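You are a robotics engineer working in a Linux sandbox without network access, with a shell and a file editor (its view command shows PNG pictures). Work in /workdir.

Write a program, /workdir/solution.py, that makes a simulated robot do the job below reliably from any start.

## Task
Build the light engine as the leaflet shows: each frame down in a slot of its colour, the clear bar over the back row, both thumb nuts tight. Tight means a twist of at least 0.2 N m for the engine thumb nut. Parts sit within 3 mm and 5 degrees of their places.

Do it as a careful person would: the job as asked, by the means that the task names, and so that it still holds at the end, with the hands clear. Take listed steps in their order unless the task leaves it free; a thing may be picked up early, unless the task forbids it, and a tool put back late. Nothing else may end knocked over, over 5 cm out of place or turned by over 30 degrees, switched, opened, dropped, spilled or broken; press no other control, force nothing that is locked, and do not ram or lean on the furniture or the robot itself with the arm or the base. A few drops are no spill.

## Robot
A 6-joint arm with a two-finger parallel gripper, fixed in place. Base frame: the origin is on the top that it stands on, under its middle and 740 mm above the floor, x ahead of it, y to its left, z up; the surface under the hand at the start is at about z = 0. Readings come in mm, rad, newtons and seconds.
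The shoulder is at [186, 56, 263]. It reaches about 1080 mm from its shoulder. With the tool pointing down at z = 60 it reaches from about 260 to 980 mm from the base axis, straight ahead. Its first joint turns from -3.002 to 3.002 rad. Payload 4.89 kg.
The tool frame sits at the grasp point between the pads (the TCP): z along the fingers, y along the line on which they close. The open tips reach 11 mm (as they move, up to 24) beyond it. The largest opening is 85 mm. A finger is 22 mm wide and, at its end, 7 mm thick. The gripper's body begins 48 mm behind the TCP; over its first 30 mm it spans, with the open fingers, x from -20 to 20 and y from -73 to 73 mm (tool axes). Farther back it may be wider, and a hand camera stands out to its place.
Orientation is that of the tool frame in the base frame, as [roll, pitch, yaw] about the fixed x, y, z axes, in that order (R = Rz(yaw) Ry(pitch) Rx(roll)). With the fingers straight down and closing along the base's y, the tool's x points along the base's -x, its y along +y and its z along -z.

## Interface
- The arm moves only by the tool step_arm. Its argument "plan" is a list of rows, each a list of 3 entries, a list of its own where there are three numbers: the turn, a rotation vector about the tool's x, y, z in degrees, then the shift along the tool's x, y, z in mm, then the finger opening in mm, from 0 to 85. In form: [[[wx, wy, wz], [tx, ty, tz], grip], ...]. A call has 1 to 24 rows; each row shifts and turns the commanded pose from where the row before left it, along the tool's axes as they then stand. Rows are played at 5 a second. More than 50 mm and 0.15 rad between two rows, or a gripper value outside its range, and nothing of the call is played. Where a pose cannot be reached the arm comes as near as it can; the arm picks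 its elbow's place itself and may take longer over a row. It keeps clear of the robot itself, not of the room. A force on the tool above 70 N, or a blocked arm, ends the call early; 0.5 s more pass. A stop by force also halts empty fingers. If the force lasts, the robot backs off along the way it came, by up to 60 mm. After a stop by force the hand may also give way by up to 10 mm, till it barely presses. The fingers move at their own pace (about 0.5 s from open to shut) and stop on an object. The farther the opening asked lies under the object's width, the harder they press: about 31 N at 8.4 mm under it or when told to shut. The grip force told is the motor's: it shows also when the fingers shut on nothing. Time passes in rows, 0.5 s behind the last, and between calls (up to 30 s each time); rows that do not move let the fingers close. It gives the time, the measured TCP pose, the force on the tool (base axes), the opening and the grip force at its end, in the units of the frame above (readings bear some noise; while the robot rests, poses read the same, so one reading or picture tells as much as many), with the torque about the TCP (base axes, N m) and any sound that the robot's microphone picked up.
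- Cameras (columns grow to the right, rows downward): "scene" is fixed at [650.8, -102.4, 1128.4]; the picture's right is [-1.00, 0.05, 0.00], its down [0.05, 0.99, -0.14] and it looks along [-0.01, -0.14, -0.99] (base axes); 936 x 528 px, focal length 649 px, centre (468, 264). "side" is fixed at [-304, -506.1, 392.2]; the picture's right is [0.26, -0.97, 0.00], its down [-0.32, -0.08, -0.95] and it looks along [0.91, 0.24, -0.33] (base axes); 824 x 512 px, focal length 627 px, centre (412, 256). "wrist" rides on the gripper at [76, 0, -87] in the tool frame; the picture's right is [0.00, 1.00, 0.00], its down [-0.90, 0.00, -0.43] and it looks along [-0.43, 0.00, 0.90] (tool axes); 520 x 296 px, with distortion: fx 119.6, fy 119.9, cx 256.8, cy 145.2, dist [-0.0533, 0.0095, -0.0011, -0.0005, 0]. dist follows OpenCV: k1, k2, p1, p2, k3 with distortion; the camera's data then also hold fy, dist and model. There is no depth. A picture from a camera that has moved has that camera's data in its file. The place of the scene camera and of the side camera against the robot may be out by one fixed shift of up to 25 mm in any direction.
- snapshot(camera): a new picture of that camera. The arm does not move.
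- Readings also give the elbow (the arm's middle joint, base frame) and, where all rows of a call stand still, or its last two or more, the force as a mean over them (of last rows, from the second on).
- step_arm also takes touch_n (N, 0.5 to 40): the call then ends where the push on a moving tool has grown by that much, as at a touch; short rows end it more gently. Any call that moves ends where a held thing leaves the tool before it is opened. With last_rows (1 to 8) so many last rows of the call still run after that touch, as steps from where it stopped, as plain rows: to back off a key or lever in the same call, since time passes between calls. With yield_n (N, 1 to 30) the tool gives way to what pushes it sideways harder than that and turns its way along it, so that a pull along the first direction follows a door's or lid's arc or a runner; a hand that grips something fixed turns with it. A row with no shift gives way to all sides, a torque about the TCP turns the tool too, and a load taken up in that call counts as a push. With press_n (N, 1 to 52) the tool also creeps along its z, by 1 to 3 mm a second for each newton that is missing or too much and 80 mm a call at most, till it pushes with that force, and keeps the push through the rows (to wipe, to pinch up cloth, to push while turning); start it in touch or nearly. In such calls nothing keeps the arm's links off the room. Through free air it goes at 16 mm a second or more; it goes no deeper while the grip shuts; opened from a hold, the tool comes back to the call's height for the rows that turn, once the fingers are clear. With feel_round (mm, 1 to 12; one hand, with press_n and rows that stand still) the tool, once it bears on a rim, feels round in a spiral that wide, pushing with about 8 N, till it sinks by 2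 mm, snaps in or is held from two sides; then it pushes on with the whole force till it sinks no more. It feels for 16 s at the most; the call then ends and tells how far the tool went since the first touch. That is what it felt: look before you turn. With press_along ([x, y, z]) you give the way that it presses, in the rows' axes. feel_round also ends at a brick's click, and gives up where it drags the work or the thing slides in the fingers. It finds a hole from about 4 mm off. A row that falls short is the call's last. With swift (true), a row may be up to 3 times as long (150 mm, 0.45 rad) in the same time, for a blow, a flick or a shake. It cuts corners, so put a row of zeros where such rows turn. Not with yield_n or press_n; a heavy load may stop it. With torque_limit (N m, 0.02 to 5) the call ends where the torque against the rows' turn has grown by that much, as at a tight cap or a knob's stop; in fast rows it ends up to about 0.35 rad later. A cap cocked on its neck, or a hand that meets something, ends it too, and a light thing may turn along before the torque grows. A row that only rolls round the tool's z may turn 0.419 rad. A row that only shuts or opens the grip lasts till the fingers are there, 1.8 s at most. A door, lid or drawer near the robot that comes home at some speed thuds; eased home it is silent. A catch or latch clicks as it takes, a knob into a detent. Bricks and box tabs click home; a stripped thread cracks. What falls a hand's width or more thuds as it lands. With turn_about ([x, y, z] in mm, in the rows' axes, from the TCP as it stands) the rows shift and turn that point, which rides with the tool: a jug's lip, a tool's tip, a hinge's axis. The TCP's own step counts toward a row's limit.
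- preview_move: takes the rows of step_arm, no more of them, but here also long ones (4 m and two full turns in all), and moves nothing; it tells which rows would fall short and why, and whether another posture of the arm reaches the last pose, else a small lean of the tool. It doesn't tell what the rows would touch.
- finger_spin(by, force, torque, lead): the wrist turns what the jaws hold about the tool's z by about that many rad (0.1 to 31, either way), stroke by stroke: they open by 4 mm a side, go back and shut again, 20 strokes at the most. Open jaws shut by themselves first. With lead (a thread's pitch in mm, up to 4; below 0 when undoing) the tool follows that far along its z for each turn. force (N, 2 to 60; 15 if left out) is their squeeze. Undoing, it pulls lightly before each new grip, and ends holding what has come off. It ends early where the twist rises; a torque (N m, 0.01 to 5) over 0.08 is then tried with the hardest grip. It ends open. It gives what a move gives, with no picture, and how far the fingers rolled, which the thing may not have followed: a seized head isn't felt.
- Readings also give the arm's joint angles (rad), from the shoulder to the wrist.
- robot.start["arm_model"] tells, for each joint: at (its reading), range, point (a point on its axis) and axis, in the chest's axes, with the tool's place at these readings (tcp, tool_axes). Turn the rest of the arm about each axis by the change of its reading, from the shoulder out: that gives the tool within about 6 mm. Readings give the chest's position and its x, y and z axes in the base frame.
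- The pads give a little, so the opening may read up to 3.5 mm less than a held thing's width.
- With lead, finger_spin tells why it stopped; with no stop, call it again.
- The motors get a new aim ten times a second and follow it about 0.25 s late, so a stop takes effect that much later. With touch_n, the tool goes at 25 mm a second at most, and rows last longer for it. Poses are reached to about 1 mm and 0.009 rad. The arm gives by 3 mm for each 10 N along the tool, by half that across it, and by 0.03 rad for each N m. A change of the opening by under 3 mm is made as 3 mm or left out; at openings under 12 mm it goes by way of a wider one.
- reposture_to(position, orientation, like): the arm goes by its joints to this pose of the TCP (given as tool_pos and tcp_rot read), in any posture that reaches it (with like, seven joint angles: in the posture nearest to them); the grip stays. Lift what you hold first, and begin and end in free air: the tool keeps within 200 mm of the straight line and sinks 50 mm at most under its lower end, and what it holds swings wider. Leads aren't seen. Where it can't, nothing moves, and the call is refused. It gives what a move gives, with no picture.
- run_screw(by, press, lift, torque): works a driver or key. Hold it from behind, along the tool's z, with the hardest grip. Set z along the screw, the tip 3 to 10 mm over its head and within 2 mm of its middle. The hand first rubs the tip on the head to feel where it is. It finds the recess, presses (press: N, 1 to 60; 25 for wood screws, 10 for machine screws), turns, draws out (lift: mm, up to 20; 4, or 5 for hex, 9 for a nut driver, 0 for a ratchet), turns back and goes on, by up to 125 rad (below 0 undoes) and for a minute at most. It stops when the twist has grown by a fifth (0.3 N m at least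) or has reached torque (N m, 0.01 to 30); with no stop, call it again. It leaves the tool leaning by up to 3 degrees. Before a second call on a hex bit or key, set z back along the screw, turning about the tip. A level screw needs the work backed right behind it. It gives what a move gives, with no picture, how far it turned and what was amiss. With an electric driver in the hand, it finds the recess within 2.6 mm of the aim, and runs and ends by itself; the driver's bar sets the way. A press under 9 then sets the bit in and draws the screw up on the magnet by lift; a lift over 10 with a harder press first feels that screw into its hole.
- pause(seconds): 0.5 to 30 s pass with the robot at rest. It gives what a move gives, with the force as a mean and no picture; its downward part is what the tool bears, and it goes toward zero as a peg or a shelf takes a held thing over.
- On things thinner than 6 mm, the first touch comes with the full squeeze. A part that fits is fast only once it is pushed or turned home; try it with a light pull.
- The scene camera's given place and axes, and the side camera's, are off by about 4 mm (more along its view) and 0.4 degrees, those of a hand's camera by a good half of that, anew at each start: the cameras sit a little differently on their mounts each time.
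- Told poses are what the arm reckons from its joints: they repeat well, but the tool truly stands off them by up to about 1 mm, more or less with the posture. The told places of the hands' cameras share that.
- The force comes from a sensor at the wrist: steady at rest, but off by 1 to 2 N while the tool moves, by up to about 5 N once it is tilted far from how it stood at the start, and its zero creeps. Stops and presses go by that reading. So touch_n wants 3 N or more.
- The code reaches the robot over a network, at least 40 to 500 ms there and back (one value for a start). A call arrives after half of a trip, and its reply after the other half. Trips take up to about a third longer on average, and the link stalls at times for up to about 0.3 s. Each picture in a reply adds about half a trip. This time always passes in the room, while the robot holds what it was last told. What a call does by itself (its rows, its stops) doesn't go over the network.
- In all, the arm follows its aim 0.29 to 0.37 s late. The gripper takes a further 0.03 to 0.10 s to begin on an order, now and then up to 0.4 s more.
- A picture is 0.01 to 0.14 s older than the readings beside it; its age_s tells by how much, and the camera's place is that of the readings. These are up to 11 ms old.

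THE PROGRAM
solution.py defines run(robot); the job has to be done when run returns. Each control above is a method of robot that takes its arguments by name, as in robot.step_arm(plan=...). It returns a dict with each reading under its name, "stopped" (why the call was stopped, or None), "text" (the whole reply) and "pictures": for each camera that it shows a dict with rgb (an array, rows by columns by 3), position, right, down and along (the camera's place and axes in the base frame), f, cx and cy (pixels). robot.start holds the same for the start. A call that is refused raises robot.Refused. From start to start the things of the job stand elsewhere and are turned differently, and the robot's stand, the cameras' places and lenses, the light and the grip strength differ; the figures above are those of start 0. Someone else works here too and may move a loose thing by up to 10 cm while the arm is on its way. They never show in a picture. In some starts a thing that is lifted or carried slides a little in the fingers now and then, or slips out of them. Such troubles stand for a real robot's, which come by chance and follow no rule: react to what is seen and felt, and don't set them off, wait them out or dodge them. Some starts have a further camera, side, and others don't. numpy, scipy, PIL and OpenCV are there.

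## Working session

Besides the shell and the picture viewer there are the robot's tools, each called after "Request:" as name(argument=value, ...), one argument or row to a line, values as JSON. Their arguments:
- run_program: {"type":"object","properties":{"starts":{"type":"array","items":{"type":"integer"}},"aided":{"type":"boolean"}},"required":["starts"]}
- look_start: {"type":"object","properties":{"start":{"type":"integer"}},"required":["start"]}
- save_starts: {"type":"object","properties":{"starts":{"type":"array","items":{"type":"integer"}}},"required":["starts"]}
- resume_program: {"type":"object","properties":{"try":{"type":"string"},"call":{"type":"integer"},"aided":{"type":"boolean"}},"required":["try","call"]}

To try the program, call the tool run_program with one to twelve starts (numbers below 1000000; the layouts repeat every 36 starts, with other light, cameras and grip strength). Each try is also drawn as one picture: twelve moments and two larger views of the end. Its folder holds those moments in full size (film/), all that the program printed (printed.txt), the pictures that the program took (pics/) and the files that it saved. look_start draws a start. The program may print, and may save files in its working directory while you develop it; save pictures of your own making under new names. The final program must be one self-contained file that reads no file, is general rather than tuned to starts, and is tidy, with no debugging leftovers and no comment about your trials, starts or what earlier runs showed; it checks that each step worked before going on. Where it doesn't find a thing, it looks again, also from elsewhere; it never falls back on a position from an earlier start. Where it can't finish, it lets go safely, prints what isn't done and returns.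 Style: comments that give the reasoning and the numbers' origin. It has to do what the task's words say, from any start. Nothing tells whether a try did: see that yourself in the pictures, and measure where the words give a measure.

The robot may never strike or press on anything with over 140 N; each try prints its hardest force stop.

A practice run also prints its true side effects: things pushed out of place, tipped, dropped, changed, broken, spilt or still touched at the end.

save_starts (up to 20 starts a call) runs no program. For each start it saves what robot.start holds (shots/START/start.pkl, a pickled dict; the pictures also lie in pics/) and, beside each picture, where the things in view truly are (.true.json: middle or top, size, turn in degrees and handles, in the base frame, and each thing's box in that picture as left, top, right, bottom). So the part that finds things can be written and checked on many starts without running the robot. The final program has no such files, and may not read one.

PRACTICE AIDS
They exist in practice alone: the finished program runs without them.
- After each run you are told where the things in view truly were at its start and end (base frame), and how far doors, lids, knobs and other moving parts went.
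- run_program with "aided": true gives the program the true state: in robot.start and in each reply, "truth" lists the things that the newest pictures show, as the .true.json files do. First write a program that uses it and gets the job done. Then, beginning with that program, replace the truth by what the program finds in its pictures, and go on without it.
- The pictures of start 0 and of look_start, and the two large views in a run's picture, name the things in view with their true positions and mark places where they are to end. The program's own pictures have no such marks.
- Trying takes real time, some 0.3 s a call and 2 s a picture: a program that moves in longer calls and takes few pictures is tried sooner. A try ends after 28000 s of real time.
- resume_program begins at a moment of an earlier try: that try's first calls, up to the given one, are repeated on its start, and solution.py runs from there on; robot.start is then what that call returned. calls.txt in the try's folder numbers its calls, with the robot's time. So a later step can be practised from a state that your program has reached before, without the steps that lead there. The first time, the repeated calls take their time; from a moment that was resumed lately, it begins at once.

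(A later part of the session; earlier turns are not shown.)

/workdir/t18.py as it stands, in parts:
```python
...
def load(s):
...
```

```bash
cd /workdir && cat src/job.py src/fallen.py
```

```text
from eyes import *

# ---------------------------------------------------------------------------------------------
# The job.
# ---------------------------------------------------------------------------------------------

class Job(Survey):
    """Takes the parts to their seats one by one."""

    def __init__(self, robot):
        super().__init__(robot)
        self.tight = []    # the nuts that have been tightened

    def ways_on(self, part, seat):
        """Where a part may go next, best first, as (poses, steepest lean of the hand). Only what stands
        upright goes to its seat. What has fallen is first brought onto the bare table, where its height is
        known exactly and the hand has room to lean, and is then set upright there."""
        planner = self.planner
        if part.T[2, 2] > 0.99:
            yield [seat], 50
        elif part.name == 'bar':
            # It falls back onto its plate from any roll under 75 degrees.
            for roll in (0, 0.9):
                yield planner.table_poses(part, [rot((roll, 0, 0))]), STEEPEST
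        elif planner.lies_free(part):
            yield planner.table_poses(part, RESTS[:1]), STEEPEST
            yield planner.half_way(part), STEEPEST
        yield planner.table_poses(part, [part.T[:3, :3]]), STEEPEST

    def choose(self, part, seat):
        """The best Move for a part, of those that the robot can carry out; None if there is none."""
        planner = self.planner
        for goals, steepest in self.ways_on(part, seat):
            for _ in range(6):
                move = goals and planner.transfer(part, goals, self.arm.T, steepest)
                if not move:
                    break
                body = Boxes([(pose(), hand_shape(move.width)), (inv(move.G), part.solids)])
                move.above = planner.raised(lifted(move.place.T, part.kind.entry + 10), body, CRUISE)
                fetch = planner.route(self.arm.T, move.pick.clear, hand_boxes(move.pick.opening), planner.obstacles())
                bring = planner.route(move.pick.clear, move.above, body, planner.obstacles([part]))
                if fetch is None or not self.arm.allows(fetch + [move.pick.T]):
                    planner.barred.append(move.pick.T)
                elif bring is None or not self.arm.allows(fetch + bring + [move.place.T]):
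                    planner.barred.append(move.place.T)
                else:
                    return move
        return None

    def inspect(self, part, move):
        """Settles a part's pose from the posture in which it will be taken, so that the arm's own
        errors cancel. False if it isn't there."""
        world = self.world
        self.arm.grip(move.pick.opening)
        if not self.travel(self.planner.raised(move.pick.clear, self.body(), CRUISE)):
            self.planner.barred.append(move.pick.T)
            return False
        view, point = self.picture(), part.middle()
        if part.rack:
            self.settle_rack(part.rack, [view])
        self.refresh(view, point)
        if part.T is None:
            return False
        T = fit([view], world.bodies([part]), part.solids, part.T, (1.5, 1.5, 0, 0, 0, 1.5), pose(part.middle()), (1, 0.5, 0))[0]
        # One view among the guides is weaker evidence than the three close ones by which a fallen part was found.
        if presence([view], world.bodies([part]), part.solids, T) > (0 if part.tumbled else 0.2):
            part.T = T
            return part.name != 'fan' or self.read_label(part, [view])
        if part.rack:
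            self.find_rack(part.rack)
        self.relocate(part, part.middle())
        return False

    def retreat(self, way=(0, 0, LIFT)):
        self.arm.go(self.planner.raised(pose(way) @ self.arm.T, self.body(), 0), 15)

    def pick(self, part, move):
        """Takes a part and draws it clear; False if the hand doesn't find it as it was seen."""
        arm, stance = self.arm, move.pick
        way = (stance.clear - stance.T)[:3, 3]
        if abs(arm.opening - stance.opening) > 1:
            arm.grip(stance.opening)
        if not self.travel(stance.clear):
            self.planner.barred.append(stance.T)
            return False
        touched = arm.creep(stance.T, 4, 5)
        if arm.T[2, 3] - stance.T[2, 3] < (2 if touched else 3.5):
            arm.grip(0)
            # The pads give, so the opening reads up to 3.5 mm under the width.
            if -3.5 < arm.width - move.width < 2.5:
                # The pads have centred and squared the part; only along their faces does it lie as it stood.
                self.held, self.G, arm.load = part, nudged(move.G, offset(stance.T, arm.T) * (1, 0, 1, 0, 1, 0)), arm.width
                part.T = part.rack = None
                # What has fallen may be caught on something, so it is drawn slowly.
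                if not arm.creep(pose(way) @ arm.T, 2 if part.tumbled else 5, 15):
                    return True
                self.held = None
            arm.grip(stance.opening)
        self.planner.barred.append(stance.T)
        self.retreat(way)
        self.relocate(part, apply(stance.T @ inv(move.G), part.kind.centre))
        return False

    def aim(self, move, trust, on_engine):
        """Looks at the part in the hand and at its place, and gives the tool pose that brings it there;
        None if the hand would have no room in that pose. Parts slide down in the fingers; otherwise the grip as
        it was taken is known better than a picture tells it, unless that differs clearly or is to be trusted."""
        world, part, view = self.world, self.held, self.view()
        engine, load, target = world.engine, self.arm.T @ inv(self.G), move.target
        if on_engine:
            others = world.bodies([engine] + world.load_of(engine)) + [(load, part.solids)]
            seen = fit([view], others, world.loaded(engine), engine.T, (1, 1, 0.3, 0, 0, 0.15), softs=(1, 0.5, 0))[0]
            target = seen @ inv(engine.T) @ target
        seen = fit([view], world.bodies(), part.solids, load, (2, 0.3, 3, 0.3, 4, 0.5), self.arm.T)[0]
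        moved = apply(seen, part.kind.centre) - apply(load, part.kind.centre)
        if not (trust or np.linalg.norm(moved[:2]) > 2.5 or np.linalg.norm(offset(load, seen)[3:]) > 0.1):
            seen = lifted(load, moved[2])
        goal = target @ inv(seen) @ self.arm.T
        as_planned = np.linalg.norm(offset(goal, move.place.T)[3:]) < 0.06
        return goal if as_planned or self.planner.stance(goal, move.width, 6, self.planner.obstacles()) else None

    def descend(self, goal, height):
        """Goes across to stand over a pose, and then down to that height above it."""
        self.arm.go(lifted(goal, self.arm.T[2, 3] - goal[2, 3]))
        self.arm.creep(lifted(goal, height), 5, 6)

    def sink(self, goal):
        """Lowers the part in the hand till it bears, and gives the height that is left. Friction in a
        guide can stop the hand early, so it pushes on for as long as the part sinks."""
        arm = self.arm
        for _ in range(3):
            before = arm.T[2, 3]
            arm.creep(lifted(goal, -6), 1.5, 8)
            if arm.T[2, 3] < goal[2, 3] + 1 or before - arm.T[2, 3] < 0.4:
                break
        return arm.T[2, 3] - goal[2, 3]

    def enter(self, goal, entry):
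        """Brings the part in the hand down at a tool pose, feeling for its seat; True if it goes in by most of `entry`."""
        arm, is_bar = self.arm, self.held.name == 'bar'
        self.descend(goal, entry + 5)
        left = self.sink(goal)
        # A thin part that is held by its faces would only swivel between the pads if it were to feel round.
        if left > (0.7 if is_bar else 0.45) * entry and arm.width > 8:
            arm.play([arm.T] * 2, feel_round=3, **arm.pressing(9))
            left = self.sink(lifted(arm.T, goal[2, 3] - arm.T[2, 3]))
        if not is_bar:
            return left < 0.45 * entry
        # Half way down, one end of the bar is on its stud and the other stands on top of its own. A push
        # across swings it about the first, so that the second moves twice as far as the hand.
        start, across = arm.T[:3, 3], self.world.engine.T[:3, 1]
        for aside in (1.5, 3, 4.5, 0, -1.5, -3, -4.5):
            if 0.25 * entry < left < 0.7 * entry:
                arm.shift((aside - (arm.T[:3, 3] - start) @ across) * across, 0.3, **arm.pressing(7))
                left = self.sink(lifted(arm.T, goal[2, 3] - arm.T[2, 3]))
        return left < 0.25 * entry

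    def insert(self, move):
        """Brings the part in the hand into its seat and lets it go; False if it is still in the hand."""
        arm, part = self.arm, self.held
        # If two aims miss, the next ones lie a little to each side: the guides take what comes within about 1.5 mm.
        for attempt, aside in enumerate([(0, 0), (0, 0), (0, 1.3), (0, -1.3), (1.3, 0), (-1.3, 0)]):
            # The bar's holes lie so far apart that the least turn in the fingers matters.
            goal = self.aim(move, attempt > 1 or attempt != (part.name == 'bar'), True) if self.travel(move.above) else None
            if goal is None:
                break
            if self.enter(pose(move.target[:3, :2] @ aside) @ goal, part.kind.entry):
                arm.grip(move.place.opening)
                self.held, part.T, part.fitted = None, move.target, True
                self.retreat()
                if not self.stands_fitted(part, [self.view()]):
                    self.relocate(part, part.middle())
                return True
            arm.shift((0, 0, move.above[2, 3] - arm.T[2, 3]), 5)
        return False

    def set_down(self, move):
        """Brings the part in the hand to its pose on the table and lets it go; False if it is still in the hand."""
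        goal = self.aim(move, True, False) if self.travel(move.above) else None
        if goal is not None:
            self.descend(goal, 8)
            self.arm.creep(lifted(goal, -6), 1, 4)
            self.release(move.place.opening)
        return goal is not None

    def release(self, opening):
        """Lets go of a part that bears on the table, and looks at how it has come to lie."""
        part, self.held = self.held, None
        point = apply(self.arm.T @ inv(self.G), part.kind.centre)
        self.arm.grip(opening)
        self.retreat()
        self.relocate(part, point)

    def unload(self):
        """Sets down whatever is in the hand on a free spot, just as it is held."""
        arm, part = self.arm, self.held
        for (x, y), yaw in itertools.product(self.planner.free_spots(part, arm.T[:3, 3]), (0, 45, -45, 90, -90)):
            if self.travel(self.planner.raised(pose((x, y, 0), rot_z(yaw) @ arm.T[:3, :3]), self.body(), CRUISE)):
                arm.creep(lifted(arm.T, -hand_boxes(round(arm.width)).heights(arm.T).min()), 3, 4)
                return self.release(min(arm.width + 20, 85))
        raise Failure(f'there is no way to set the {part.name} part down')

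    def after_slip(self):
        """Rises with the fingers still shut, so that they brush nothing; what they still hold is set down."""
        part, self.held = self.held, None
        print(f'The {part.name} part has slipped from the fingers and is sought.')
        part.lose(self.arm.T[:3, 3].copy(), tumbled=True)
        self.arm.go(self.planner.raised(self.arm.T, self.body(), CRUISE + 25), 10, touch_n=15)
        if self.arm.width > 2:
            self.held = part
            self.unload()

    def drag(self, part):
        """Draws a part round which the jaws have no room into the open, under a light press of the shut
        fingers. Gives the point where it should lie then."""
        arm, way, point = self.arm, self.planner.drag(part), part.middle()
        if way:
            T, shift = way
            arm.grip(0)
            if self.travel(lifted(T, LIFT)):
                self.descend(T, 6)
                if arm.creep(lifted(T, -6), 0.7, 4):
                    arm.play([arm.T] * 3, press_n=5)
                    arm.shift(shift, 2, press_n=5, touch_n=12)
                    point[:2] = arm.T[:2, 3]
                self.retreat()
        return point

    def stands_fitted(self, part, views):
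        """Whether the views show a part down in its seat, and not stuck on its way in. The guides leave it
        no play sideways. A part that is stuck is explained a third better, or more, by a higher pose; the
        clear bar only by a tenth."""
        others, spread = self.world.bodies([part]), (0.4, 0.4, 2, 1.5, 1.5, 0.5)
        if part.name == 'bar':
            stuck, favour = [part.T @ P for P in BAR_PERCHES], 1.0
        else:
            stuck, favour = [lifted(part.T, dz) for dz in np.arange(7, part.kind.entry + 1, 7)], 1.2
        tries = [fit(views, others, part.solids, T, spread, pose(part.middle()), (1, 0.5, 0))[0] for T in [part.T] + stuck]
        loss, pixels = misfit(views, others, part.solids, tries + [None]).T
        down, *higher = loss[-1] - loss[:-1]
        return down > 0.25 * (pixels[0] + 20) and favour * down > max(higher) and tries[0][2, 3] < part.T[2, 3] + 3

    def advance(self, part, seat):
        """One try at bringing a part to its seat, or nearer to that."""
        if part.T is None:
            self.search(part)
        # A part may have dropped into its seat. A nut is on its stud however far it has been run down.
        here = lifted(seat, min(part.T[2, 3] - seat[2, 3], 0)) if part.name == 'nut' else seat
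        if part.kind.apart(part.T, here) < 3:
            part.T, part.fitted = here, True
            return
        move = self.choose(part, seat)
        if move and not self.inspect(part, move):
            return
        move = move and self.choose(part, seat)
        if not move:
            # What was barred may not be in the way once the part has been looked at again, and a far part
            # may be within reach only if the upper arm passes closer over the leaflet. Failing that, it is dragged.
            point = self.drag(part) if self.planner.room < ROOM else part.middle()
            self.planner.start_afresh(self.planner.room / 2)
            self.relocate(part, point)
        elif self.pick(part, move):
            if not (self.insert(move) if part.kind.apart(move.target, seat) < 1 else self.set_down(move)):
                self.planner.barred.append(move.place.T)
                self.unload()

    def install(self, part):
        """Brings a part to its seat. One that has fallen takes up to four moves, and may slip again in each."""
        self.planner.start_afresh()
        # If the leaflet couldn't be moved aside, the shoulder may have pushed it.
        if self.planner.crowds_shoulder(self.world.leaflet.T):
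            self.settle_leaflet()
        for _ in range(16):
            try:
                self.advance(part, self.world.engine.T @ part.seat)
            except Slip:
                self.after_slip()
            if part.fitted:
                return
        raise Failure(f'the {part.name} part does not go into its place')

    def tighten(self, nut):
        """Runs a nut down its stud; True if the twist has risen to the mark and the nut is seen down on the bar."""
        arm = self.arm
        # The finger tips end just under the knurled head, and the wrist starts from the middle of its range.
        tools = [hand(nut.T[:3, 3] + (0, 0, 9 + tip(25)), yaw) for yaw in range(0, 360, 30)]
        arm.grip(39)
        T = next((T for T in sorted(tools, key=lambda T: abs(self.kin.to_wrist(T)[5])) if self.travel(lifted(T, 30))), None)
        if T is None:
            raise Failure('the hand cannot be brought over a thumb nut')
        arm.creep(T, 3, 5)
        # Up to ten turns of 1 mm, of which it needs six, and half as much again as the 0.2 N m that count as tight.
        spins = (arm.read(self.robot.finger_spin(by=12.5, force=15, lead=1.0, torque=0.3)) for _ in range(5))
        stopped = next(filter(None, spins), '')
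        arm.opening = 39
        self.retreat()
        nut.T = lifted(nut.T, POST_TOP + 3 - nut.T[2, 3])
        return 'torque asked' in stopped and self.stands_fitted(nut, [self.view()])

    def fasten(self, nut):
        for _ in range(3):
            self.install(nut)
            if self.tighten(nut):
                self.tight.append(nut)
                return
            self.relocate(nut, nut.middle())
        raise Failure('a thumb nut does not come tight')

    def doubtful(self, parts):
        """Those of the fitted parts that don't show in their seats from the engine's front and back."""
        engine = self.world.engine
        self.arm.grip(85)
        views = [view for yaws in self.sides(yaw_of(engine.T) + 90, 2) for view in self.look(engine.T[:3, 3], 130, yaws)]
        return [part for part in parts if not self.stands_fitted(part, views)]

    def recheck(self, parts):
        """Looks fitted parts over, since a later one may have fallen on them, and fits anew what isn't in its seat."""
        for part in self.doubtful(parts):
            self.relocate(part, part.middle())
            self.install(part)

    def build(self):
        self.survey()
        *optics, bar, left, right = self.world.parts
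        for part in optics:
            self.install(part)
        # The bar shuts the back row in, so all is checked before it goes on.
        self.recheck(optics)
        self.install(bar)
        self.fasten(left)
        self.fasten(right)
        self.recheck([part for part in optics if part.seat[1, 3] != BACK_ROW])
        self.leaflet_back()

    def withdraw(self):
        """Sets down what is in the hand, rises clear of the work and puts the leaflet back."""
        if self.held:
            self.arm.load = None
            self.unload()
        self.arm.go(self.planner.raised(self.arm.T, self.body(), CRUISE + 40), 15, touch_n=10)
        self.leaflet_back()

    def undone(self):
        missing = [part.name for part in self.world.parts if not part.fitted]
        return f'not fitted: {", ".join(missing) or "nothing"}; thumb nuts tight: {len(self.tight)} of 2'


def run(robot):
    job = Job(robot)
    try:
        job.build()
        print('Done: every part is in its place and both thumb nuts are tight.')
    except (Failure, robot.Refused) as reason:
        print(f'Not done, as {reason}; {job.undone()}.')
        with contextlib.suppress(Failure, robot.Refused):
            job.withdraw()
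from sight import *

# ---------------------------------------------------------------------------------------------
# Finding a part that has fallen: it may lie any way up, and on or against anything.
# ---------------------------------------------------------------------------------------------

@functools.lru_cache(None)
def points_of(kind):
    """A few hundred points that fill a part evenly, from its middle."""
    points, gap = [], min(kind.radius / 4, 14)
    for s, _ in telling(kind.solids):
        axes = [np.linspace(-1, 1, int(2 * h / gap + 1.5) + 1) for h in s.half]
        X = np.stack(np.meshgrid(*axes), -1).reshape(-1, 3)
        if s.round:
            X[:, :2] /= np.maximum(np.hypot(X[:, 0], X[:, 1]), 1)[:, None]
        points.append(apply(s.T, X * s.half))
    return np.concatenate(points) - kind.centre


class Volume:
    """The marks that several views give for a kind of part, summed at a grid of points over the table."""

    def __init__(self, kind, views, bodies, lo, hi, step):
        self.kind, self.step = kind, step
        axes = [np.arange(a, b, step) for a, b in zip((*lo, step / 2), (*hi, 100))]
        self.X = np.stack(np.meshgrid(*axes, indexing='ij'), -1)
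        self.top = skyline(bodies, self.X[:, :, 0, :2])
        rows = self.X.reshape(len(self.X), -1, 3)
        self.marks, self.seen = np.zeros((2,) + self.X.shape[:3], np.float32)
        for view in views:
            evidence = Evidence(view, bodies, anywhere=True)
            marks = np.max([evidence.marks(paint) for paint in {name for _, name in telling(kind.solids)}], 0)
            if step > 4:
                marks = cv2.dilate(marks, np.ones((3, 3), np.uint8))    # a thin part mustn't slip through a coarse grid
            clear = apply(inv(view.T), rows)[..., 2] < sample(view, rows, evidence.depth) + step
            self.marks += (clear * sample(view, rows, marks)).reshape(self.marks.shape)
            self.seen += (clear * sample(view, rows, evidence.counts)).reshape(self.marks.shape)

    def peaks(self, near):
        """The points round which the views agree best that there is such a part, best first."""
        height = self.X[..., 2] - cv2.dilate(self.top, np.ones((3, 3), np.uint8))[..., None]
        agreed = np.maximum(self.marks / (self.seen + 0.5) - 0.35, 0) * (height < 45)
        size = min(self.kind.radius, 40) / 2 / self.step
        score = blur(agreed.sum(2).astype(np.float32), size)
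        score /= 1 + (np.linalg.norm(self.X[:, :, 0, :2] - near[:2], axis=2) / 200) ** 2
        tops = np.argwhere((score == cv2.dilate(score, np.ones((9, 9), np.uint8))) & (score > 0.01))
        return [np.r_[self.X[i, j, 0, :2], min(self.top[i, j], 30) + 10] for i, j in sorted(tops, key=lambda t: -score[tuple(t)])]

    def landings(self, turns, count):
        """Lets the part down at every place of the grid, in each of the turns; gives the poses that
        cover most marks, no two alike."""
        points, (nx, ny, nz) = points_of(self.kind), self.marks.shape
        rim = int(self.kind.radius / self.step) + 2
        places = (np.arange(rim, nx - rim)[:, None] * ny + np.arange(rim, ny - rim)).ravel()
        # The grid is coarse, so a wall counts only from one step in.
        top, marks = cv2.erode(self.top, np.ones((3, 3), np.uint8)).ravel(), self.marks.reshape(-1, nz)
        found, poses = [], []
        for R in turns:
            d = points @ R.T
            cells = places[:, None] + np.round(d[:, :2] / self.step).astype(int) @ (ny, 1)
            z = (top[cells] - d[:, 2]).max(1)
            score = marks[cells, np.clip((z[:, None] + d[:, 2]) / self.step, 0, nz - 1).astype(int)].mean(1)
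            k = np.argmax(score)
            found.append((score[k], pose((*self.X[:, :, 0].reshape(-1, 3)[places[k], :2], z[k]), R) @ pose(-self.kind.centre)))
        for _, T in sorted(found, key=lambda f: -f[0]):
            if len(poses) < count and all(self.kind.apart(T, P) > self.kind.radius / 3 for P in poses):
                poses.append(T)
        return poses


def twins(kind, T):
    """The poses in which a part fills nearly the same room as at T, but lies another way round."""
    hull = points_of(kind) + kind.centre
    middle, size = (hull.min(0) + hull.max(0)) / 2, np.ptp(hull, axis=0)
    found = [T]
    for R in Rotation.create_group('O').as_matrix():
        P = T @ pose(middle, R) @ pose(-middle)
        if np.abs(np.abs(R) @ size - size).max() < 6.5 and all(kind.apart(P, Q) > 3 for Q in found):
            found.append(P)
    return found[1:]


def rested(kind, T, others):
    """T moved up or down to rest on what lies under it. What rises over a point by more than 4 mm stands beside it."""
    X = apply(T, points_of(kind) + kind.centre)
    sunk = skyline(others, X[:, :2]) - X[:, 2]
    lowest = X[:, 2] < X[:, 2].min() + 2
    return lifted(T, sunk[(sunk < 0) | (lowest & (sunk < 4))].max(initial=-X[:, 2].min()))


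def locate(kind, views, others, point, places):
    """The pose of a fallen part near a point, from close views. `places` are poses that it may have
    dropped into, such as pockets."""
    reach, step = 1.7 * kind.radius + 8, max(2.0, kind.radius / 30)
    volume = Volume(kind, views, others, point[:2] - reach, point[:2] + reach, step)
    level, free, guided = (6, 6, 0, 0, 0, 12), (6, 6, 3, 12, 12, 12), (1, 1, 1, 0, 0, 1)

    def settled(T, spread, softs):
        if spread is not guided:
            T = rested(kind, kind.tipped(T) if spread is level else T, others)
        return fit(views, others, kind.solids, T, spread, pose(apply(T, kind.centre)), softs)[0], spread

    def ranked(tries):
        # Leaning has three more ways to suit the pictures than lying level, so it has to suit them clearly better.
        # So has a frame on its head, which is rare and from above looks much like an upright one.
        loss = misfit(views, others, kind.solids, [T for T, _ in tries] + [None])[:, 0]
        odds = [(0.88 if spread is free else 1) * (0.91 if kind.name in FRAME_COLOURS and T[2, 2] < -0.97 else 1)
                for T, spread in tries]
        return [tries[k] for k in np.argsort((loss[:-1] - loss[-1]) * odds)]

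    # The bar is too long to tumble in a fall: it stays about level, but may roll onto its edge.
    tumbles, yaws, dice = kind.name != 'bar', np.arange(0, 360, min(10, 250 / kind.radius)), np.random.default_rng(0)
    flats = (volume.landings([rot_z(yaw) @ R for R in RESTS for yaw in yaws], 5) if tumbles else
             [T for R in RESTS[:2] for T in volume.landings([rot_z(yaw) @ R for yaw in yaws], 2)])
    turns = (Rotation.random(2500, dice).as_matrix() if tumbles else
             [T[:3, :3] @ rot(lean) for T in flats for lean in dice.normal(0, (0.4, 0.15, 0.1), (500, 3))])
    tries = [(T, level) for T in flats] + [(T, free) for T in flats[:2] + volume.landings(turns, 7 if tumbles else 4)]
    tries += [(T, guided) for T in places if np.linalg.norm((apply(T, kind.centre) - point)[:2]) < 45]
    tries = ranked([settled(T, spread, (3, 2, 2, 1)) for T, spread in tries])[:3]
    tries += [(P, spread) for T, spread in tries[:2] if tumbles for P in twins(kind, T)]
    tries = ranked([settled(T, spread, (2, 1, 0.5, 0)) for T, spread in tries])
    T, spread = tries[0]
    if spread is free:
        # A lean of a few degrees may be none at all.
        square = kind.turned_up(T, max((R[2] for R in RESTS), key=lambda axis: axis @ T[2, :3]))
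        T, spread = ranked([settled(T, free, (0.5, 0, 0)), settled(square, level, (1, 0.5, 0))])[0]
    return max((T @ S for S in kind.turns), key=lambda P: round(P[2, 2], 2))
```

```bash
cd /workdir && cat u19.py dl.py u10.py dev.py ts.py; ls shots | head -80; ls runs | tail -40; nproc
```

```text
from dl import *
j,v=load('41.68',7);j0,v1=load('41.68',1);w=j.world
ims=[]
for n in (1,6,7):
    d=raw('41.68',n);st=raw('41.68',6)['state'];d['state'].update({k:st[k] for k in ('mount','scene','engine','leaflet','bench')})
    restore(j,d['state']);j.robot.picture=d['picture'];v=j.picture('scene')
    uv=v.project(np.array([800.,-200,20])).astype(int);win=(uv[0]-90,max(uv[1]-70,0),uv[0]+90,max(uv[1]-70,0)+140)
    for p in w.parts[14:]: p.T=None
    e=Evidence(v,w.bodies());x0,y0,x1,y1=win
    ims.append(draw(v,w.bodies(),4,win))
    for paint in ('black','flange'):
        m=e.marks(paint)[y0:y1,x0:x1];ims.append(cv2.resize(np.dstack([(m*127+128).astype(np.uint8)]*3),None,fx=4,fy=4,interpolation=0))
    for p in w.parts[14:17]:
        s=Silhouette(p.solids,[e])
        for px,c in s.patches():
            if x0<px[0]<x1 and y0<px[1]<y1:
                sh,T=s.standing(px,range(0,360,15));print(n,p.name,px,c,'%.2f'%sh,'gain %.0f'%s.gain(T),P(T))
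mont(ims,'v/a.png',3,1)
import sys,glob,pickle,time; sys.path.insert(0,'/workdir/src')
from job import *
from mont import mont
cv2.setNumThreads(1)
np.set_printoptions(suppress=True,precision=2,linewidth=200)
DEG=np.array([1,1,1,57.3,57.3,57.3])
def rundir(r): return glob.glob('/workdir/runs/%03d_*'%r)[0] if isinstance(r,int) else '/workdir/runs/%03d_start%s'%(int(r.split('.')[0]),r.split('.')[1])
class Fake:
    def snapshot(s,camera): return {'pictures':{camera:s.picture}}
def restore(j,st):
    w=j.world;w.engine.T=st['engine'];w.leaflet.T=st['leaflet'];w.bench=st['bench'];j.mount=st['mount'];j.scene=st['scene'] if 'scene' in st else st['fixed'].get('scene')
    for r,T in zip(w.racks,st['racks']): r.T=T
    for p,d in zip(w.parts,st['parts']):
        p.__dict__.update(d);p.rack=None if d['rack'] is None else w.racks[d['rack']]
    j.held=None if st['held'] is None else w.parts[st['held']];j.G=st['G'];j.arm.T=st['T'];j.arm.width=st['width'];j.arm.opening=st['opening']
def raw(r,n): return pickle.load(open(rundir(r)+'/view%03d.pkl'%n,'rb'))
def load(r,n,j=None):
    d=raw(r,n)
    if j is None:
        f=Fake();f.start=pickle.load(open(rundir(r)+'/start.pkl','rb'));j=Job(f)
    restore(j,d['state']);j.robot.picture=d['picture']
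    return j,j.view(d['camera'])
def P(T): return 'None' if T is None else '(%.1f %.1f %.1f y%.1f u%.1f)' % (*T[:3, 3], yaw_of(T), np.degrees(np.arccos(np.clip(T[2, 2], -1, 1))))
def draw(v,bodies,k=3,win=None,edges=True):
    win=win or whole(v);x0,y0,x1,y1=win
    im=cv2.resize(np.clip(v.rgb[y0:y1,x0:x1],0,255).astype(np.uint8),None,fx=k,fy=k,interpolation=cv2.INTER_CUBIC)
    if edges:
        lab=render(v,bodies,win,k)[0];e=np.zeros(lab.shape,bool);e[1:]|=lab[1:]!=lab[:-1];e[:,1:]|=lab[:,1:]!=lab[:,:-1]
        im[e]=(im[e]*0.4+np.array((255,0,255))*0.6)
        m=cv2.resize(v.valid[y0:y1,x0:x1],None,fx=k,fy=k,interpolation=cv2.INTER_NEAREST)==0;im[m]=im[m]//2+np.array((0,0,60),np.uint8)
    return im[:,:,::-1].copy()
from dl import *
import re
def survey_views(r):
    log=open(rundir(r)+'/log.txt').read();head=log[:log.index('< calibrate')]
    ns=[(int(n),c) for n,c in re.findall(r'VIEW (\d+) (\w+)',head)]
    last=ns[-1][0];st=raw(r,last+1)['state'];j=None;vs=[]
    for n,c in [x for x in ns if x[1]=='scene'][-1:]+[x for x in ns if x[1]=='wrist']:
        d=raw(r,n);d['state'].update(mount=st['mount'],scene=st['scene'],engine=st['engine'],leaflet=st['leaflet'],bench=st['bench'])
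        if j is None: j,_=load(r,n)
        restore(j,d['state']);j.robot.picture=d['picture'];vs.append(j.view(c))
    return j,vs,st
if __name__=='__main__':
  for r in sys.argv[1:]:
    j,vs,st=survey_views(r);w=j.world;lf=w.leaflet
    if lf.T is None: print(r,'none');continue
    for v in vs: balance(v,w)
    A=find_leaflet(vs[0],w);o=w.bodies([lf]);t=time.time()
    B=Silhouette(lf.solids,[Evidence(v,o) for v in vs]).climb(A,(16,16,0,0,0,4),5)
    C=fit(vs,o,lf.solids,B,(5,5,0,0,0,2),softs=(2,1.5,1,0.5))[0]
    print(r,'old',P(st['leaflet']),'scene',P(A),'climb',P(B),'fit',P(C),'d%.0f'%Boxes([(C,lf.solids)]).distances(j.kin.base[None]).min(),'%.1fs'%(time.time()-t),flush=True)
# ---- development only: tracing and saved pictures ----
import pickle, time as _time, os as _os
np.set_printoptions(suppress=True, precision=1, linewidth=220)
_N = [0]
_LOG = open('log.txt', 'w')
def _say(*a):
    print(*a, file=_LOG, flush=True)
def _p(T):
    if T is None: return 'None'
    return '(%.1f %.1f %.1f y%.1f u%.1f)' % (*T[:3, 3], yaw_of(T), np.degrees(np.arccos(np.clip(T[2, 2], -1, 1))))
def _fmt(x):
    if isinstance(x, np.ndarray) and x.shape == (4, 4): return _p(x)
    if isinstance(x, np.ndarray) and x.size < 10: return str(x)
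    if isinstance(x, Thing): return '<%s %s>' % (x.name, _p(x.T))
    if isinstance(x, Kind): return x.name
    if isinstance(x, Move): return 'Move(w%.0f %s o%.0f -> %s o%.0f %s)' % (x.width, _p(x.pick.T), x.pick.opening, _p(x.place.T), x.place.opening, 'engine' if x.target[2, 3] > 11 and x.target[2, 2] > .99 else 'table')
    if isinstance(x, (list, tuple)): return '[' + ' '.join(_fmt(y) for y in x[:16]) + ']'
    if isinstance(x, dict): return '{' + ' '.join('%s:%s' % (_fmt(k), _fmt(v)) for k, v in x.items()) + '}'
    if isinstance(x, (float, np.floating)): return '%.2f' % x
    if isinstance(x, (bool, int, str, np.bool_, type(None))): return str(x)
    return type(x).__name__
_D = [0]
def _trace(owner, name):
    f = owner[name] if isinstance(owner, dict) else getattr(owner, name)
    def g(*a, **k):
        _say('  ' * _D[0] + '>', name, ' '.join(_fmt(x) for x in a if not isinstance(x, (Rig, World, Planner))))
        _D[0] += 1; t = _time.process_time()
        try: r = f(*a, **k)
        finally: _D[0] -= 1
        _say('  ' * _D[0] + '<', name, _fmt(r), '[%.1fs]' % (_time.process_time() - t))
        return r
    if isinstance(owner, dict): owner[name] = g
    else: setattr(owner, name, g)
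class _Spy:
    def __init__(s, robot): s._r = robot; s.start = robot.start; s.Refused = robot.Refused; s.n = 0
    def __getattr__(s, name):
        f = getattr(s._r, name)
        def g(**k):
            s.n += 1
            r = f(**k); s.last = r
            if name == 'preview_move':
                if 'would fall short' in r: _say('  ' * _D[0] + '#%d preview' % s.n, r['text'][:170].replace('\n', ' '))
                return r
            if name != 'snapshot':
                extra = ','.join('%s%s' % (a[:2], b) for a, b in k.items() if a not in ('plan', 'press_along'))
                _say('  ' * _D[0] + '#%d %s %s rows%d t%.0f' % (s.n, name[:4], extra or '', len(k.get('plan', [])), r['time']), _p(tool_pose(r)), 'F', np.array(r['ft_force']), 'w%.1f' % r['width'],
                     ('STOP ' + r['stopped'].replace('stopped in row', '').replace('the force on the tool changed', 'TOUCH')[:40]) if r['stopped'] else '', r.get('fingers rolled', ''), r.get('sound', '') or r.get('sounds', ''), r['text'][:260].replace('\n', ' ') if 'feel_round' in k else '')
            return r
        return g
def state_of(job):
    w = job.world
    return dict(engine=w.engine.T, leaflet=w.leaflet.T, racks=[r.T for r in w.racks], bench=w.bench, mount=job.mount, scene=job.scene, slid=job.slid.copy(),
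                parts=[{**{k: v for k, v in p.__dict__.items() if k not in ('kind', 'solids', 'rack', 'seat')}, 'rack': w.racks.index(p.rack) if p.rack else None} for p in w.parts],
                held=w.parts.index(job.held) if job.held else None, G=job.G, T=job.arm.T, width=job.arm.width, opening=job.arm.opening)
_view = Rig.view
def _view_saved(self, camera='wrist'):
    v = _view(self, camera); _N[0] += 1
    pickle.dump(dict(picture=dict(self.robot.last['pictures'][camera]), camera=camera, state=state_of(self), call=self.robot.n), open('view%03d.pkl' % _N[0], 'wb'))
    _say('  ' * _D[0] + '#%d VIEW %d %s' % (self.robot.n, _N[0], camera))
    return v
Rig.view = _view_saved
for _c in (Survey, Job):
    for _n, _f in list(vars(_c).items()):
        if callable(_f) and _n not in ('descend', 'retreat', '__init__', 'ways_on', 'sweep', 'unplaced', 'note', 'settle_rack', 'align', 'build'): _trace(_c, _n)
def _note(name, f, args):
    def g(*a, **k):
        r = f(*a, **k)
        if r is not None and not (isinstance(r, dict) and not r): _say('  ' * _D[0] + '=', name, *[_fmt(a[i]) for i in args], _fmt(r))
        return r
    return g
spot = _note('spot', spot, ()); presence = _note('presence', presence, (3,)); label_side = _note('label', label_side, ()); top_colour = _note('colour', top_colour, ())
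Volume.peaks = _note('peaks', Volume.peaks, ())
_route = Planner.route
def _route2(self, A, B, *a):
    r = _route(self, A, B, *a)
    if r is None: _say('  ' * _D[0] + '= NOROUTE', _p(A), _p(B))
    return r
Planner.route = _route2
_aim = Job.aim
def _aim2(self, move, *a):
    r = _aim(self, move, *a); target = move.target
    if r is None: return r
    _say('  ' * _D[0] + '= aim-nominal', (r - target @ self.G)[:3, 3], np.degrees(Rotation.from_matrix(r[:3, :3] @ (target @ self.G)[:3, :3].T).as_rotvec()))
    return r
Job.aim = _aim2
_sl = Survey.settle_leaflet
def _sl2(self):
    _sl(self); _say('= leaflet', _p(self.world.leaflet.T))
Survey.settle_leaflet = _sl2
_run = run
def run(robot):
    pickle.dump({k: v for k, v in robot.start.items() if k not in ('pictures', 'truth')}, open('start.pkl', 'wb'))
    _run(_Spy(robot))
def run(robot):
    pickle.dump({k: v for k, v in robot.start.items() if k not in ('pictures', 'truth')}, open('start.pkl', 'wb'))
    j=Job(_Spy(robot));j.survey();_say('PARTS',*[_fmt(p) for p in j.world.parts if p.name not in FRAME_COLOURS])
    fan,lens=j.world.parts[15:17]
    j.examine(Part(fan.kind,fan.seat),np.array([868.,-264,20]))
    j.examine(Part(fan.kind,fan.seat),np.array([770.,-150,20]))
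0
1
10
11
12
13
14
15
16
17
18
19
2
20
21
22
23
24
25
26
27
28
29
3
30
31
32
33
34
35
36
37
38
40
5
6
7
8
9
028_start22
028_start54
028_start8
029_start23
029_start24
029_start26
029_start27
030_start23
031_start28
031_start29
031_start30
031_start31
032_start104729
032_start51
032_start70
032_start71
032_start76
033_start104
033_start314159
033_start43
033_start58
033_start90
034_start104
034_start43
034_start70
035_start43
036_start18
037_start1
037_start16
037_start18
037_start32
037_start34
038_start43
039_start43
040_start106
040_start126
040_start68
040_start73
040_start79
041_start68
2
```

```bash
cd /workdir && export OMP_NUM_THREADS=1 OPENBLAS_NUM_THREADS=1; python3 u19.py; cat runs/041_start68/log.txt | grep -v "^ *#" | cut -c1-260 | head -70; ls shots/5 shots/5/pics; python3 -c "
import json;d=json.load(open('shots/5/pics/000_scene.true.json'));print(str(d)[:1500])"; ls *.py
```

```text
1 white [497.18  89.76] 762 0.47 gain 190 (853.3 -256.6 0.0 y152.0 u0.0)
1 white [405.46 110.87] 136 0.66 gain 79 (729.1 -118.6 0.0 y30.0 u0.0)
1 white [505.04 168.38] 2914 0.49 gain 205 (710.8 -363.4 0.0 y150.0 u0.0)
1 fan [501.77  81.26] 392 0.81 gain 296 (885.7 -263.9 0.0 y-45.0 u0.0)
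1 fan [492.02 100.83] 127 0.40 gain 84 (848.9 -263.4 0.0 y94.0 u0.0)
1 fan [405.66 112.2 ] 153 0.80 gain 124 (726.0 -121.6 0.0 y39.0 u0.0)
1 fan [459.94 134.51] 67 0.36 gain -16 (730.2 -248.0 0.0 y-168.0 u0.0)
1 fan [473.95 144.58] 38 0.21 gain -46 (724.7 -284.0 0.0 y-154.0 u0.0)
1 fan [487.92 154.44] 36 0.22 gain -49 (719.3 -318.7 0.0 y13.0 u0.0)
1 fan [502.73 163.96] 52 0.28 gain -30 (712.8 -355.8 0.0 y15.0 u0.0)
1 lens [498.18  89.04] 835 0.78 gain 491 (869.0 -264.3 0.0 y90.0 u0.0)
1 lens [405.73 112.39] 177 0.23 gain -109 (709.1 -101.1 0.0 y40.0 u0.0)
1 lens [503.29 166.42] 3243 0.32 gain 102 (715.0 -344.5 0.0 y151.0 u0.0)
6 white [497.18  89.81] 751 0.47 gain 189 (853.3 -256.6 0.0 y152.0 u0.0)
6 white [405.39 110.66] 140 0.66 gain 81 (729.1 -118.6 0.0 y28.0 u0.0)
6 fan [501.77  81.23] 391 0.81 gain 295 (885.7 -263.9 0.0 y-45.0 u0.0)
6 fan [491.9  100.83] 126 0.40 gain 83 (848.9 -263.4 0.0 y94.0 u0.0)
6 fan [405.69 112.25] 154 0.81 gain 125 (726.0 -121.6 0.0 y39.0 u0.0)
6 lens [498.2   88.96] 827 0.78 gain 491 (869.0 -264.3 0.0 y90.0 u0.0)
6 lens [405.72 112.44] 180 0.17 gain -418 (729.1 -136.1 0.0 y-143.0 u0.0)
7 white [497.18  89.87] 756 0.47 gain 191 (853.3 -256.6 0.0 y153.0 u0.0)
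7 white [405.39 110.72] 141 0.67 gain 82 (729.1 -118.6 0.0 y30.0 u0.0)
7 fan [501.77  81.23] 391 0.81 gain 296 (885.7 -263.9 0.0 y-45.0 u0.0)
7 fan [491.93 100.69] 130 0.41 gain 89 (848.9 -263.4 0.0 y94.0 u0.0)
7 fan [405.69 112.25] 154 0.81 gain 124 (726.0 -121.6 0.0 y39.0 u0.0)
7 lens [498.23  88.99] 831 0.77 gain 488 (869.0 -264.3 0.0 y90.0 u0.0)
7 lens [405.72 112.44] 180 0.17 gain -419 (729.1 -136.1 0.0 y-143.0 u0.0)
7 lens [494.05 141.65] 20 0.05 gain 3 (712.2 -325.8 0.0 y-179.0 u0.0)
> survey 
  > find_engine_in_scene 
  < find_engine_in_scene View [1.3s]
  > calibrate 
  < calibrate [View View View View] [5.8s]
  = spot {<prism None>:(187.4 -462.9 0.0 y123.0 u0.0) <nut None>:(294.7 -145.2 0.0 y-4.0 u0.0) <rack None>:(718.1 -354.0 0.0 y171.0 u0.0) <rack None>:(209.8 -276.8 0.0 y-5.0 u0.0) <nut None>:(29.0 -268.5 0.0 y4.0 u0.0) <bar None>:(412.2 -548.2 0.0 y132.0 u0.0)
  > leaflet_aside 
    > slide_leaflet [47. 17. -0.]
      > settle_leaflet 
      < settle_leaflet None [0.3s]
= leaflet (457.4 -90.2 -0.0 y-0.9 u0.0)
      > settle_leaflet 
      < settle_leaflet None [0.3s]
= leaflet (502.8 -69.7 -0.0 y-0.9 u0.0)
    < slide_leaflet None [1.1s]
  < leaflet_aside None [1.4s]
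  = spot {<lens None>:(868.2 -262.3 0.0 y87.0 u0.0)}
  > read_racks 
    > rack_views <rack (718.1 -354.0 0.0 y171.0 u0.0)>
    < rack_views [View View] [0.5s]
    > fit_rack <rack (718.1 -354.0 0.0 y171.0 u0.0)> [Solid Solid Solid Solid Solid Solid Solid Solid Solid Solid Solid Solid Solid Solid Solid Solid] [View View]
    < fit_rack [(717.1 -352.3 -0.0 y171.4 u0.0) [Match Match]] [1.3s]
    = colour [ 82.3 169.1 164.9]
    = colour [212.4 224.3 209.7]
    = colour [203.6 184.9  90. ]
    = colour [208.9 155.  165.8]
    = colour [ 66.3  83.2 122.8]
    = colour [87.9 74.8 63.4]
    = colour [211.7 223.5 211.7]
    > rack_views <rack (209.8 -276.8 0.0 y-5.0 u0.0)>
    < rack_views [View View] [0.6s]
    > fit_rack <rack (209.8 -276.8 0.0 y-5.0 u0.0)> [Solid Solid Solid Solid Solid Solid Solid Solid Solid Solid Solid Solid Solid Solid Solid Solid] [View View]
    < fit_rack [(208.1 -276.7 -0.0 y-4.5 u0.0) [Match Match]] [1.4s]
    = colour [201.5 126.1  80.3]
    = colour [124.   62.1  50.9]
    = colour [87.3 77.6 68.4]
    = colour [132.1 109.2 165.5]
    = colour [107.8  99.   89.5]
    = colour [223.3 129.3  75.1]
    = colour [ 75.4 115.6  80.9]
  < read_racks None [3.7s]
< survey None [20.5s]
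PARTS <prism (187.4 -462.9 0.0 y123.0 u0.0)> <fan (884.7 -263.9 0.0 y123.0 u0.0)> <lens (868.2 -262.3 0.0 y87.0 u0.0)> <bar (412.2 -548.2 0.0 y132.0 u0.0)> <nut (294.7 -145.2 0.0 y-4.0 u0.0)> <nut (29.0 -268.5 0.0 y4.0 u0.0)>
> examine <fan None> [ 868. -264.   20.]
  = presence (858.8 -284.4 -0.0 y-179.6 u0.0) 0.00
< examine False [6.5s]
> examine <fan None> [ 770. -150.   20.]
  = presence (735.2 -117.8 2.7 y119.9 u15.3) 0.46
  > read_label <fan (735.2 -117.8 2.7 y119.9 u15.3)> [View View View]
    = label -1.00
    = label 0
    = label 1.00
    = label 1.00
  < read_label True [0.2s]
< examine True [6.8s]
shots/5:
pics
start.pkl

shots/5/pics:
000_scene.json
000_scene.png
000_scene.true.json
000_side.json
000_side.png
000_side.true.json
000_wrist.json
000_wrist.png
000_wrist.true.json
{'time_s': 0.0, 'things': [{'name': 'relay lens', 'centre': [268.0, -262.0, 26.0], 'size': [36.0, 6.0, 40.0], 'yaw': -27.0, 'tilt': 0, 'foot_top_z': [6.0, 46.0], 'box': [283, 328, 309, 337]}, {'name': 'red picture panel', 'centre': [284.0, -230.0, 31.0], 'size': [36.0, 6.0, 50.0], 'yaw': -27.0, 'tilt': 0, 'foot_top_z': [6.0, 56.0], 'box': [288, 308, 313, 318]}, {'name': 'fold mirror', 'centre': [301.0, -197.0, 26.0], 'size': [36.0, 6.0, 40.0], 'yaw': -27.0, 'tilt': 0, 'foot_top_z': [6.0, 46.0], 'box': [293, 288, 318, 298]}, {'name': 'purple dichroic mirror', 'centre': [317.0, -165.0, 26.0], 'size': [36.0, 6.0, 40.0], 'yaw': -27.0, 'tilt': 0, 'foot_top_z': [6.0, 46.0], 'box': [297, 269, 322, 279]}, {'name': 'fold mirror', 'centre': [333.0, -133.0, 26.0], 'size': [36.0, 6.0, 40.0], 'yaw': -27.0, 'tilt': 0, 'foot_top_z': [6.0, 46.0], 'box': [302, 250, 326, 261]}, {'name': 'relay lens', 'centre': [349.0, -101.0, 26.0], 'size': [36.0, 6.0, 40.0], 'yaw': -27.0, 'tilt': 0, 'foot_top_z': [6.0,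 46.0], 'box': [306, 232, 330, 243]}, {'name': 'green picture panel', 'centre': [365.0, -69.0, 31.0], 'size': [36.0, 6.0, 50.0], 'yaw': -27.0, 'tilt': 0, 'foot_top_z': [6.0, 56.0], 'box': [310, 213, 334, 225]}, {'name': 'lens array', 'centre': [848.0, -253.0, 26.0], 'size': [36.0, 6.0, 40.0], 'yaw': -6.0, 'tilt': 0, 'foot_top_z': [6.0, 46.0], 'box': [588, 220, 611, 233]}, {'name': 'fold mirror', 'centre': [852.0, -217.0, 26.0], 'size': [36.0, 6.0, 40.0], 'yaw': -6.0, 'tilt': 0, 'foot_top_z': [6.
base_x.py
cfg.py
dev.py
dl.py
drop.py
ds.py
e1.py
e2.py
e3.py
e4.py
ed.py
endv.py
ex.py
exs.py
exv.py
geo.py
leaf.py
lmove.py
loc.py
mk.py
mkres.py
model0.py
model1.py
model2.py
mont.py
res.py
shapefit.py
solution.py
sv.py
sz.py
t1.py
t10.py
t11.py
t12.py
t13.py
t14.py
t15.py
t16.py
t17.py
t18.py
t19.py
t2.py
t20.py
t21.py
t22.py
t23.py
t24.py
t25.py
t26.py
t27.py
t28.py
t3.py
t30.py
t31.py
t32.py
t33.py
t34.py
t35.py
t36.py
t37.py
t38.py
t39.py
t4.py
t40.py
t41.py
t42.py
t43.py
t44.py
t45.py
t46.py
t47.py
t48.py
t49.py
t5.py
t6.py
t7.py
t8.py
t9.py
tb.py
tb2.py
tl.py
ts.py
tt.py
u1.py
u10.py
u11.py
u12.py
u13.py
u14.py
u15.py
u16.py
u17.py
u18.py
u19.py
u2.py
u3.py
u4.py
u5.py
u6.py
u7.py
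u8.py
u9.py
x1.py
x10.py
x11.py
x2.py
x3.py
x4.py
x5.py
x6.py
x7.py
x8.py
x9.py
xbase.py
```

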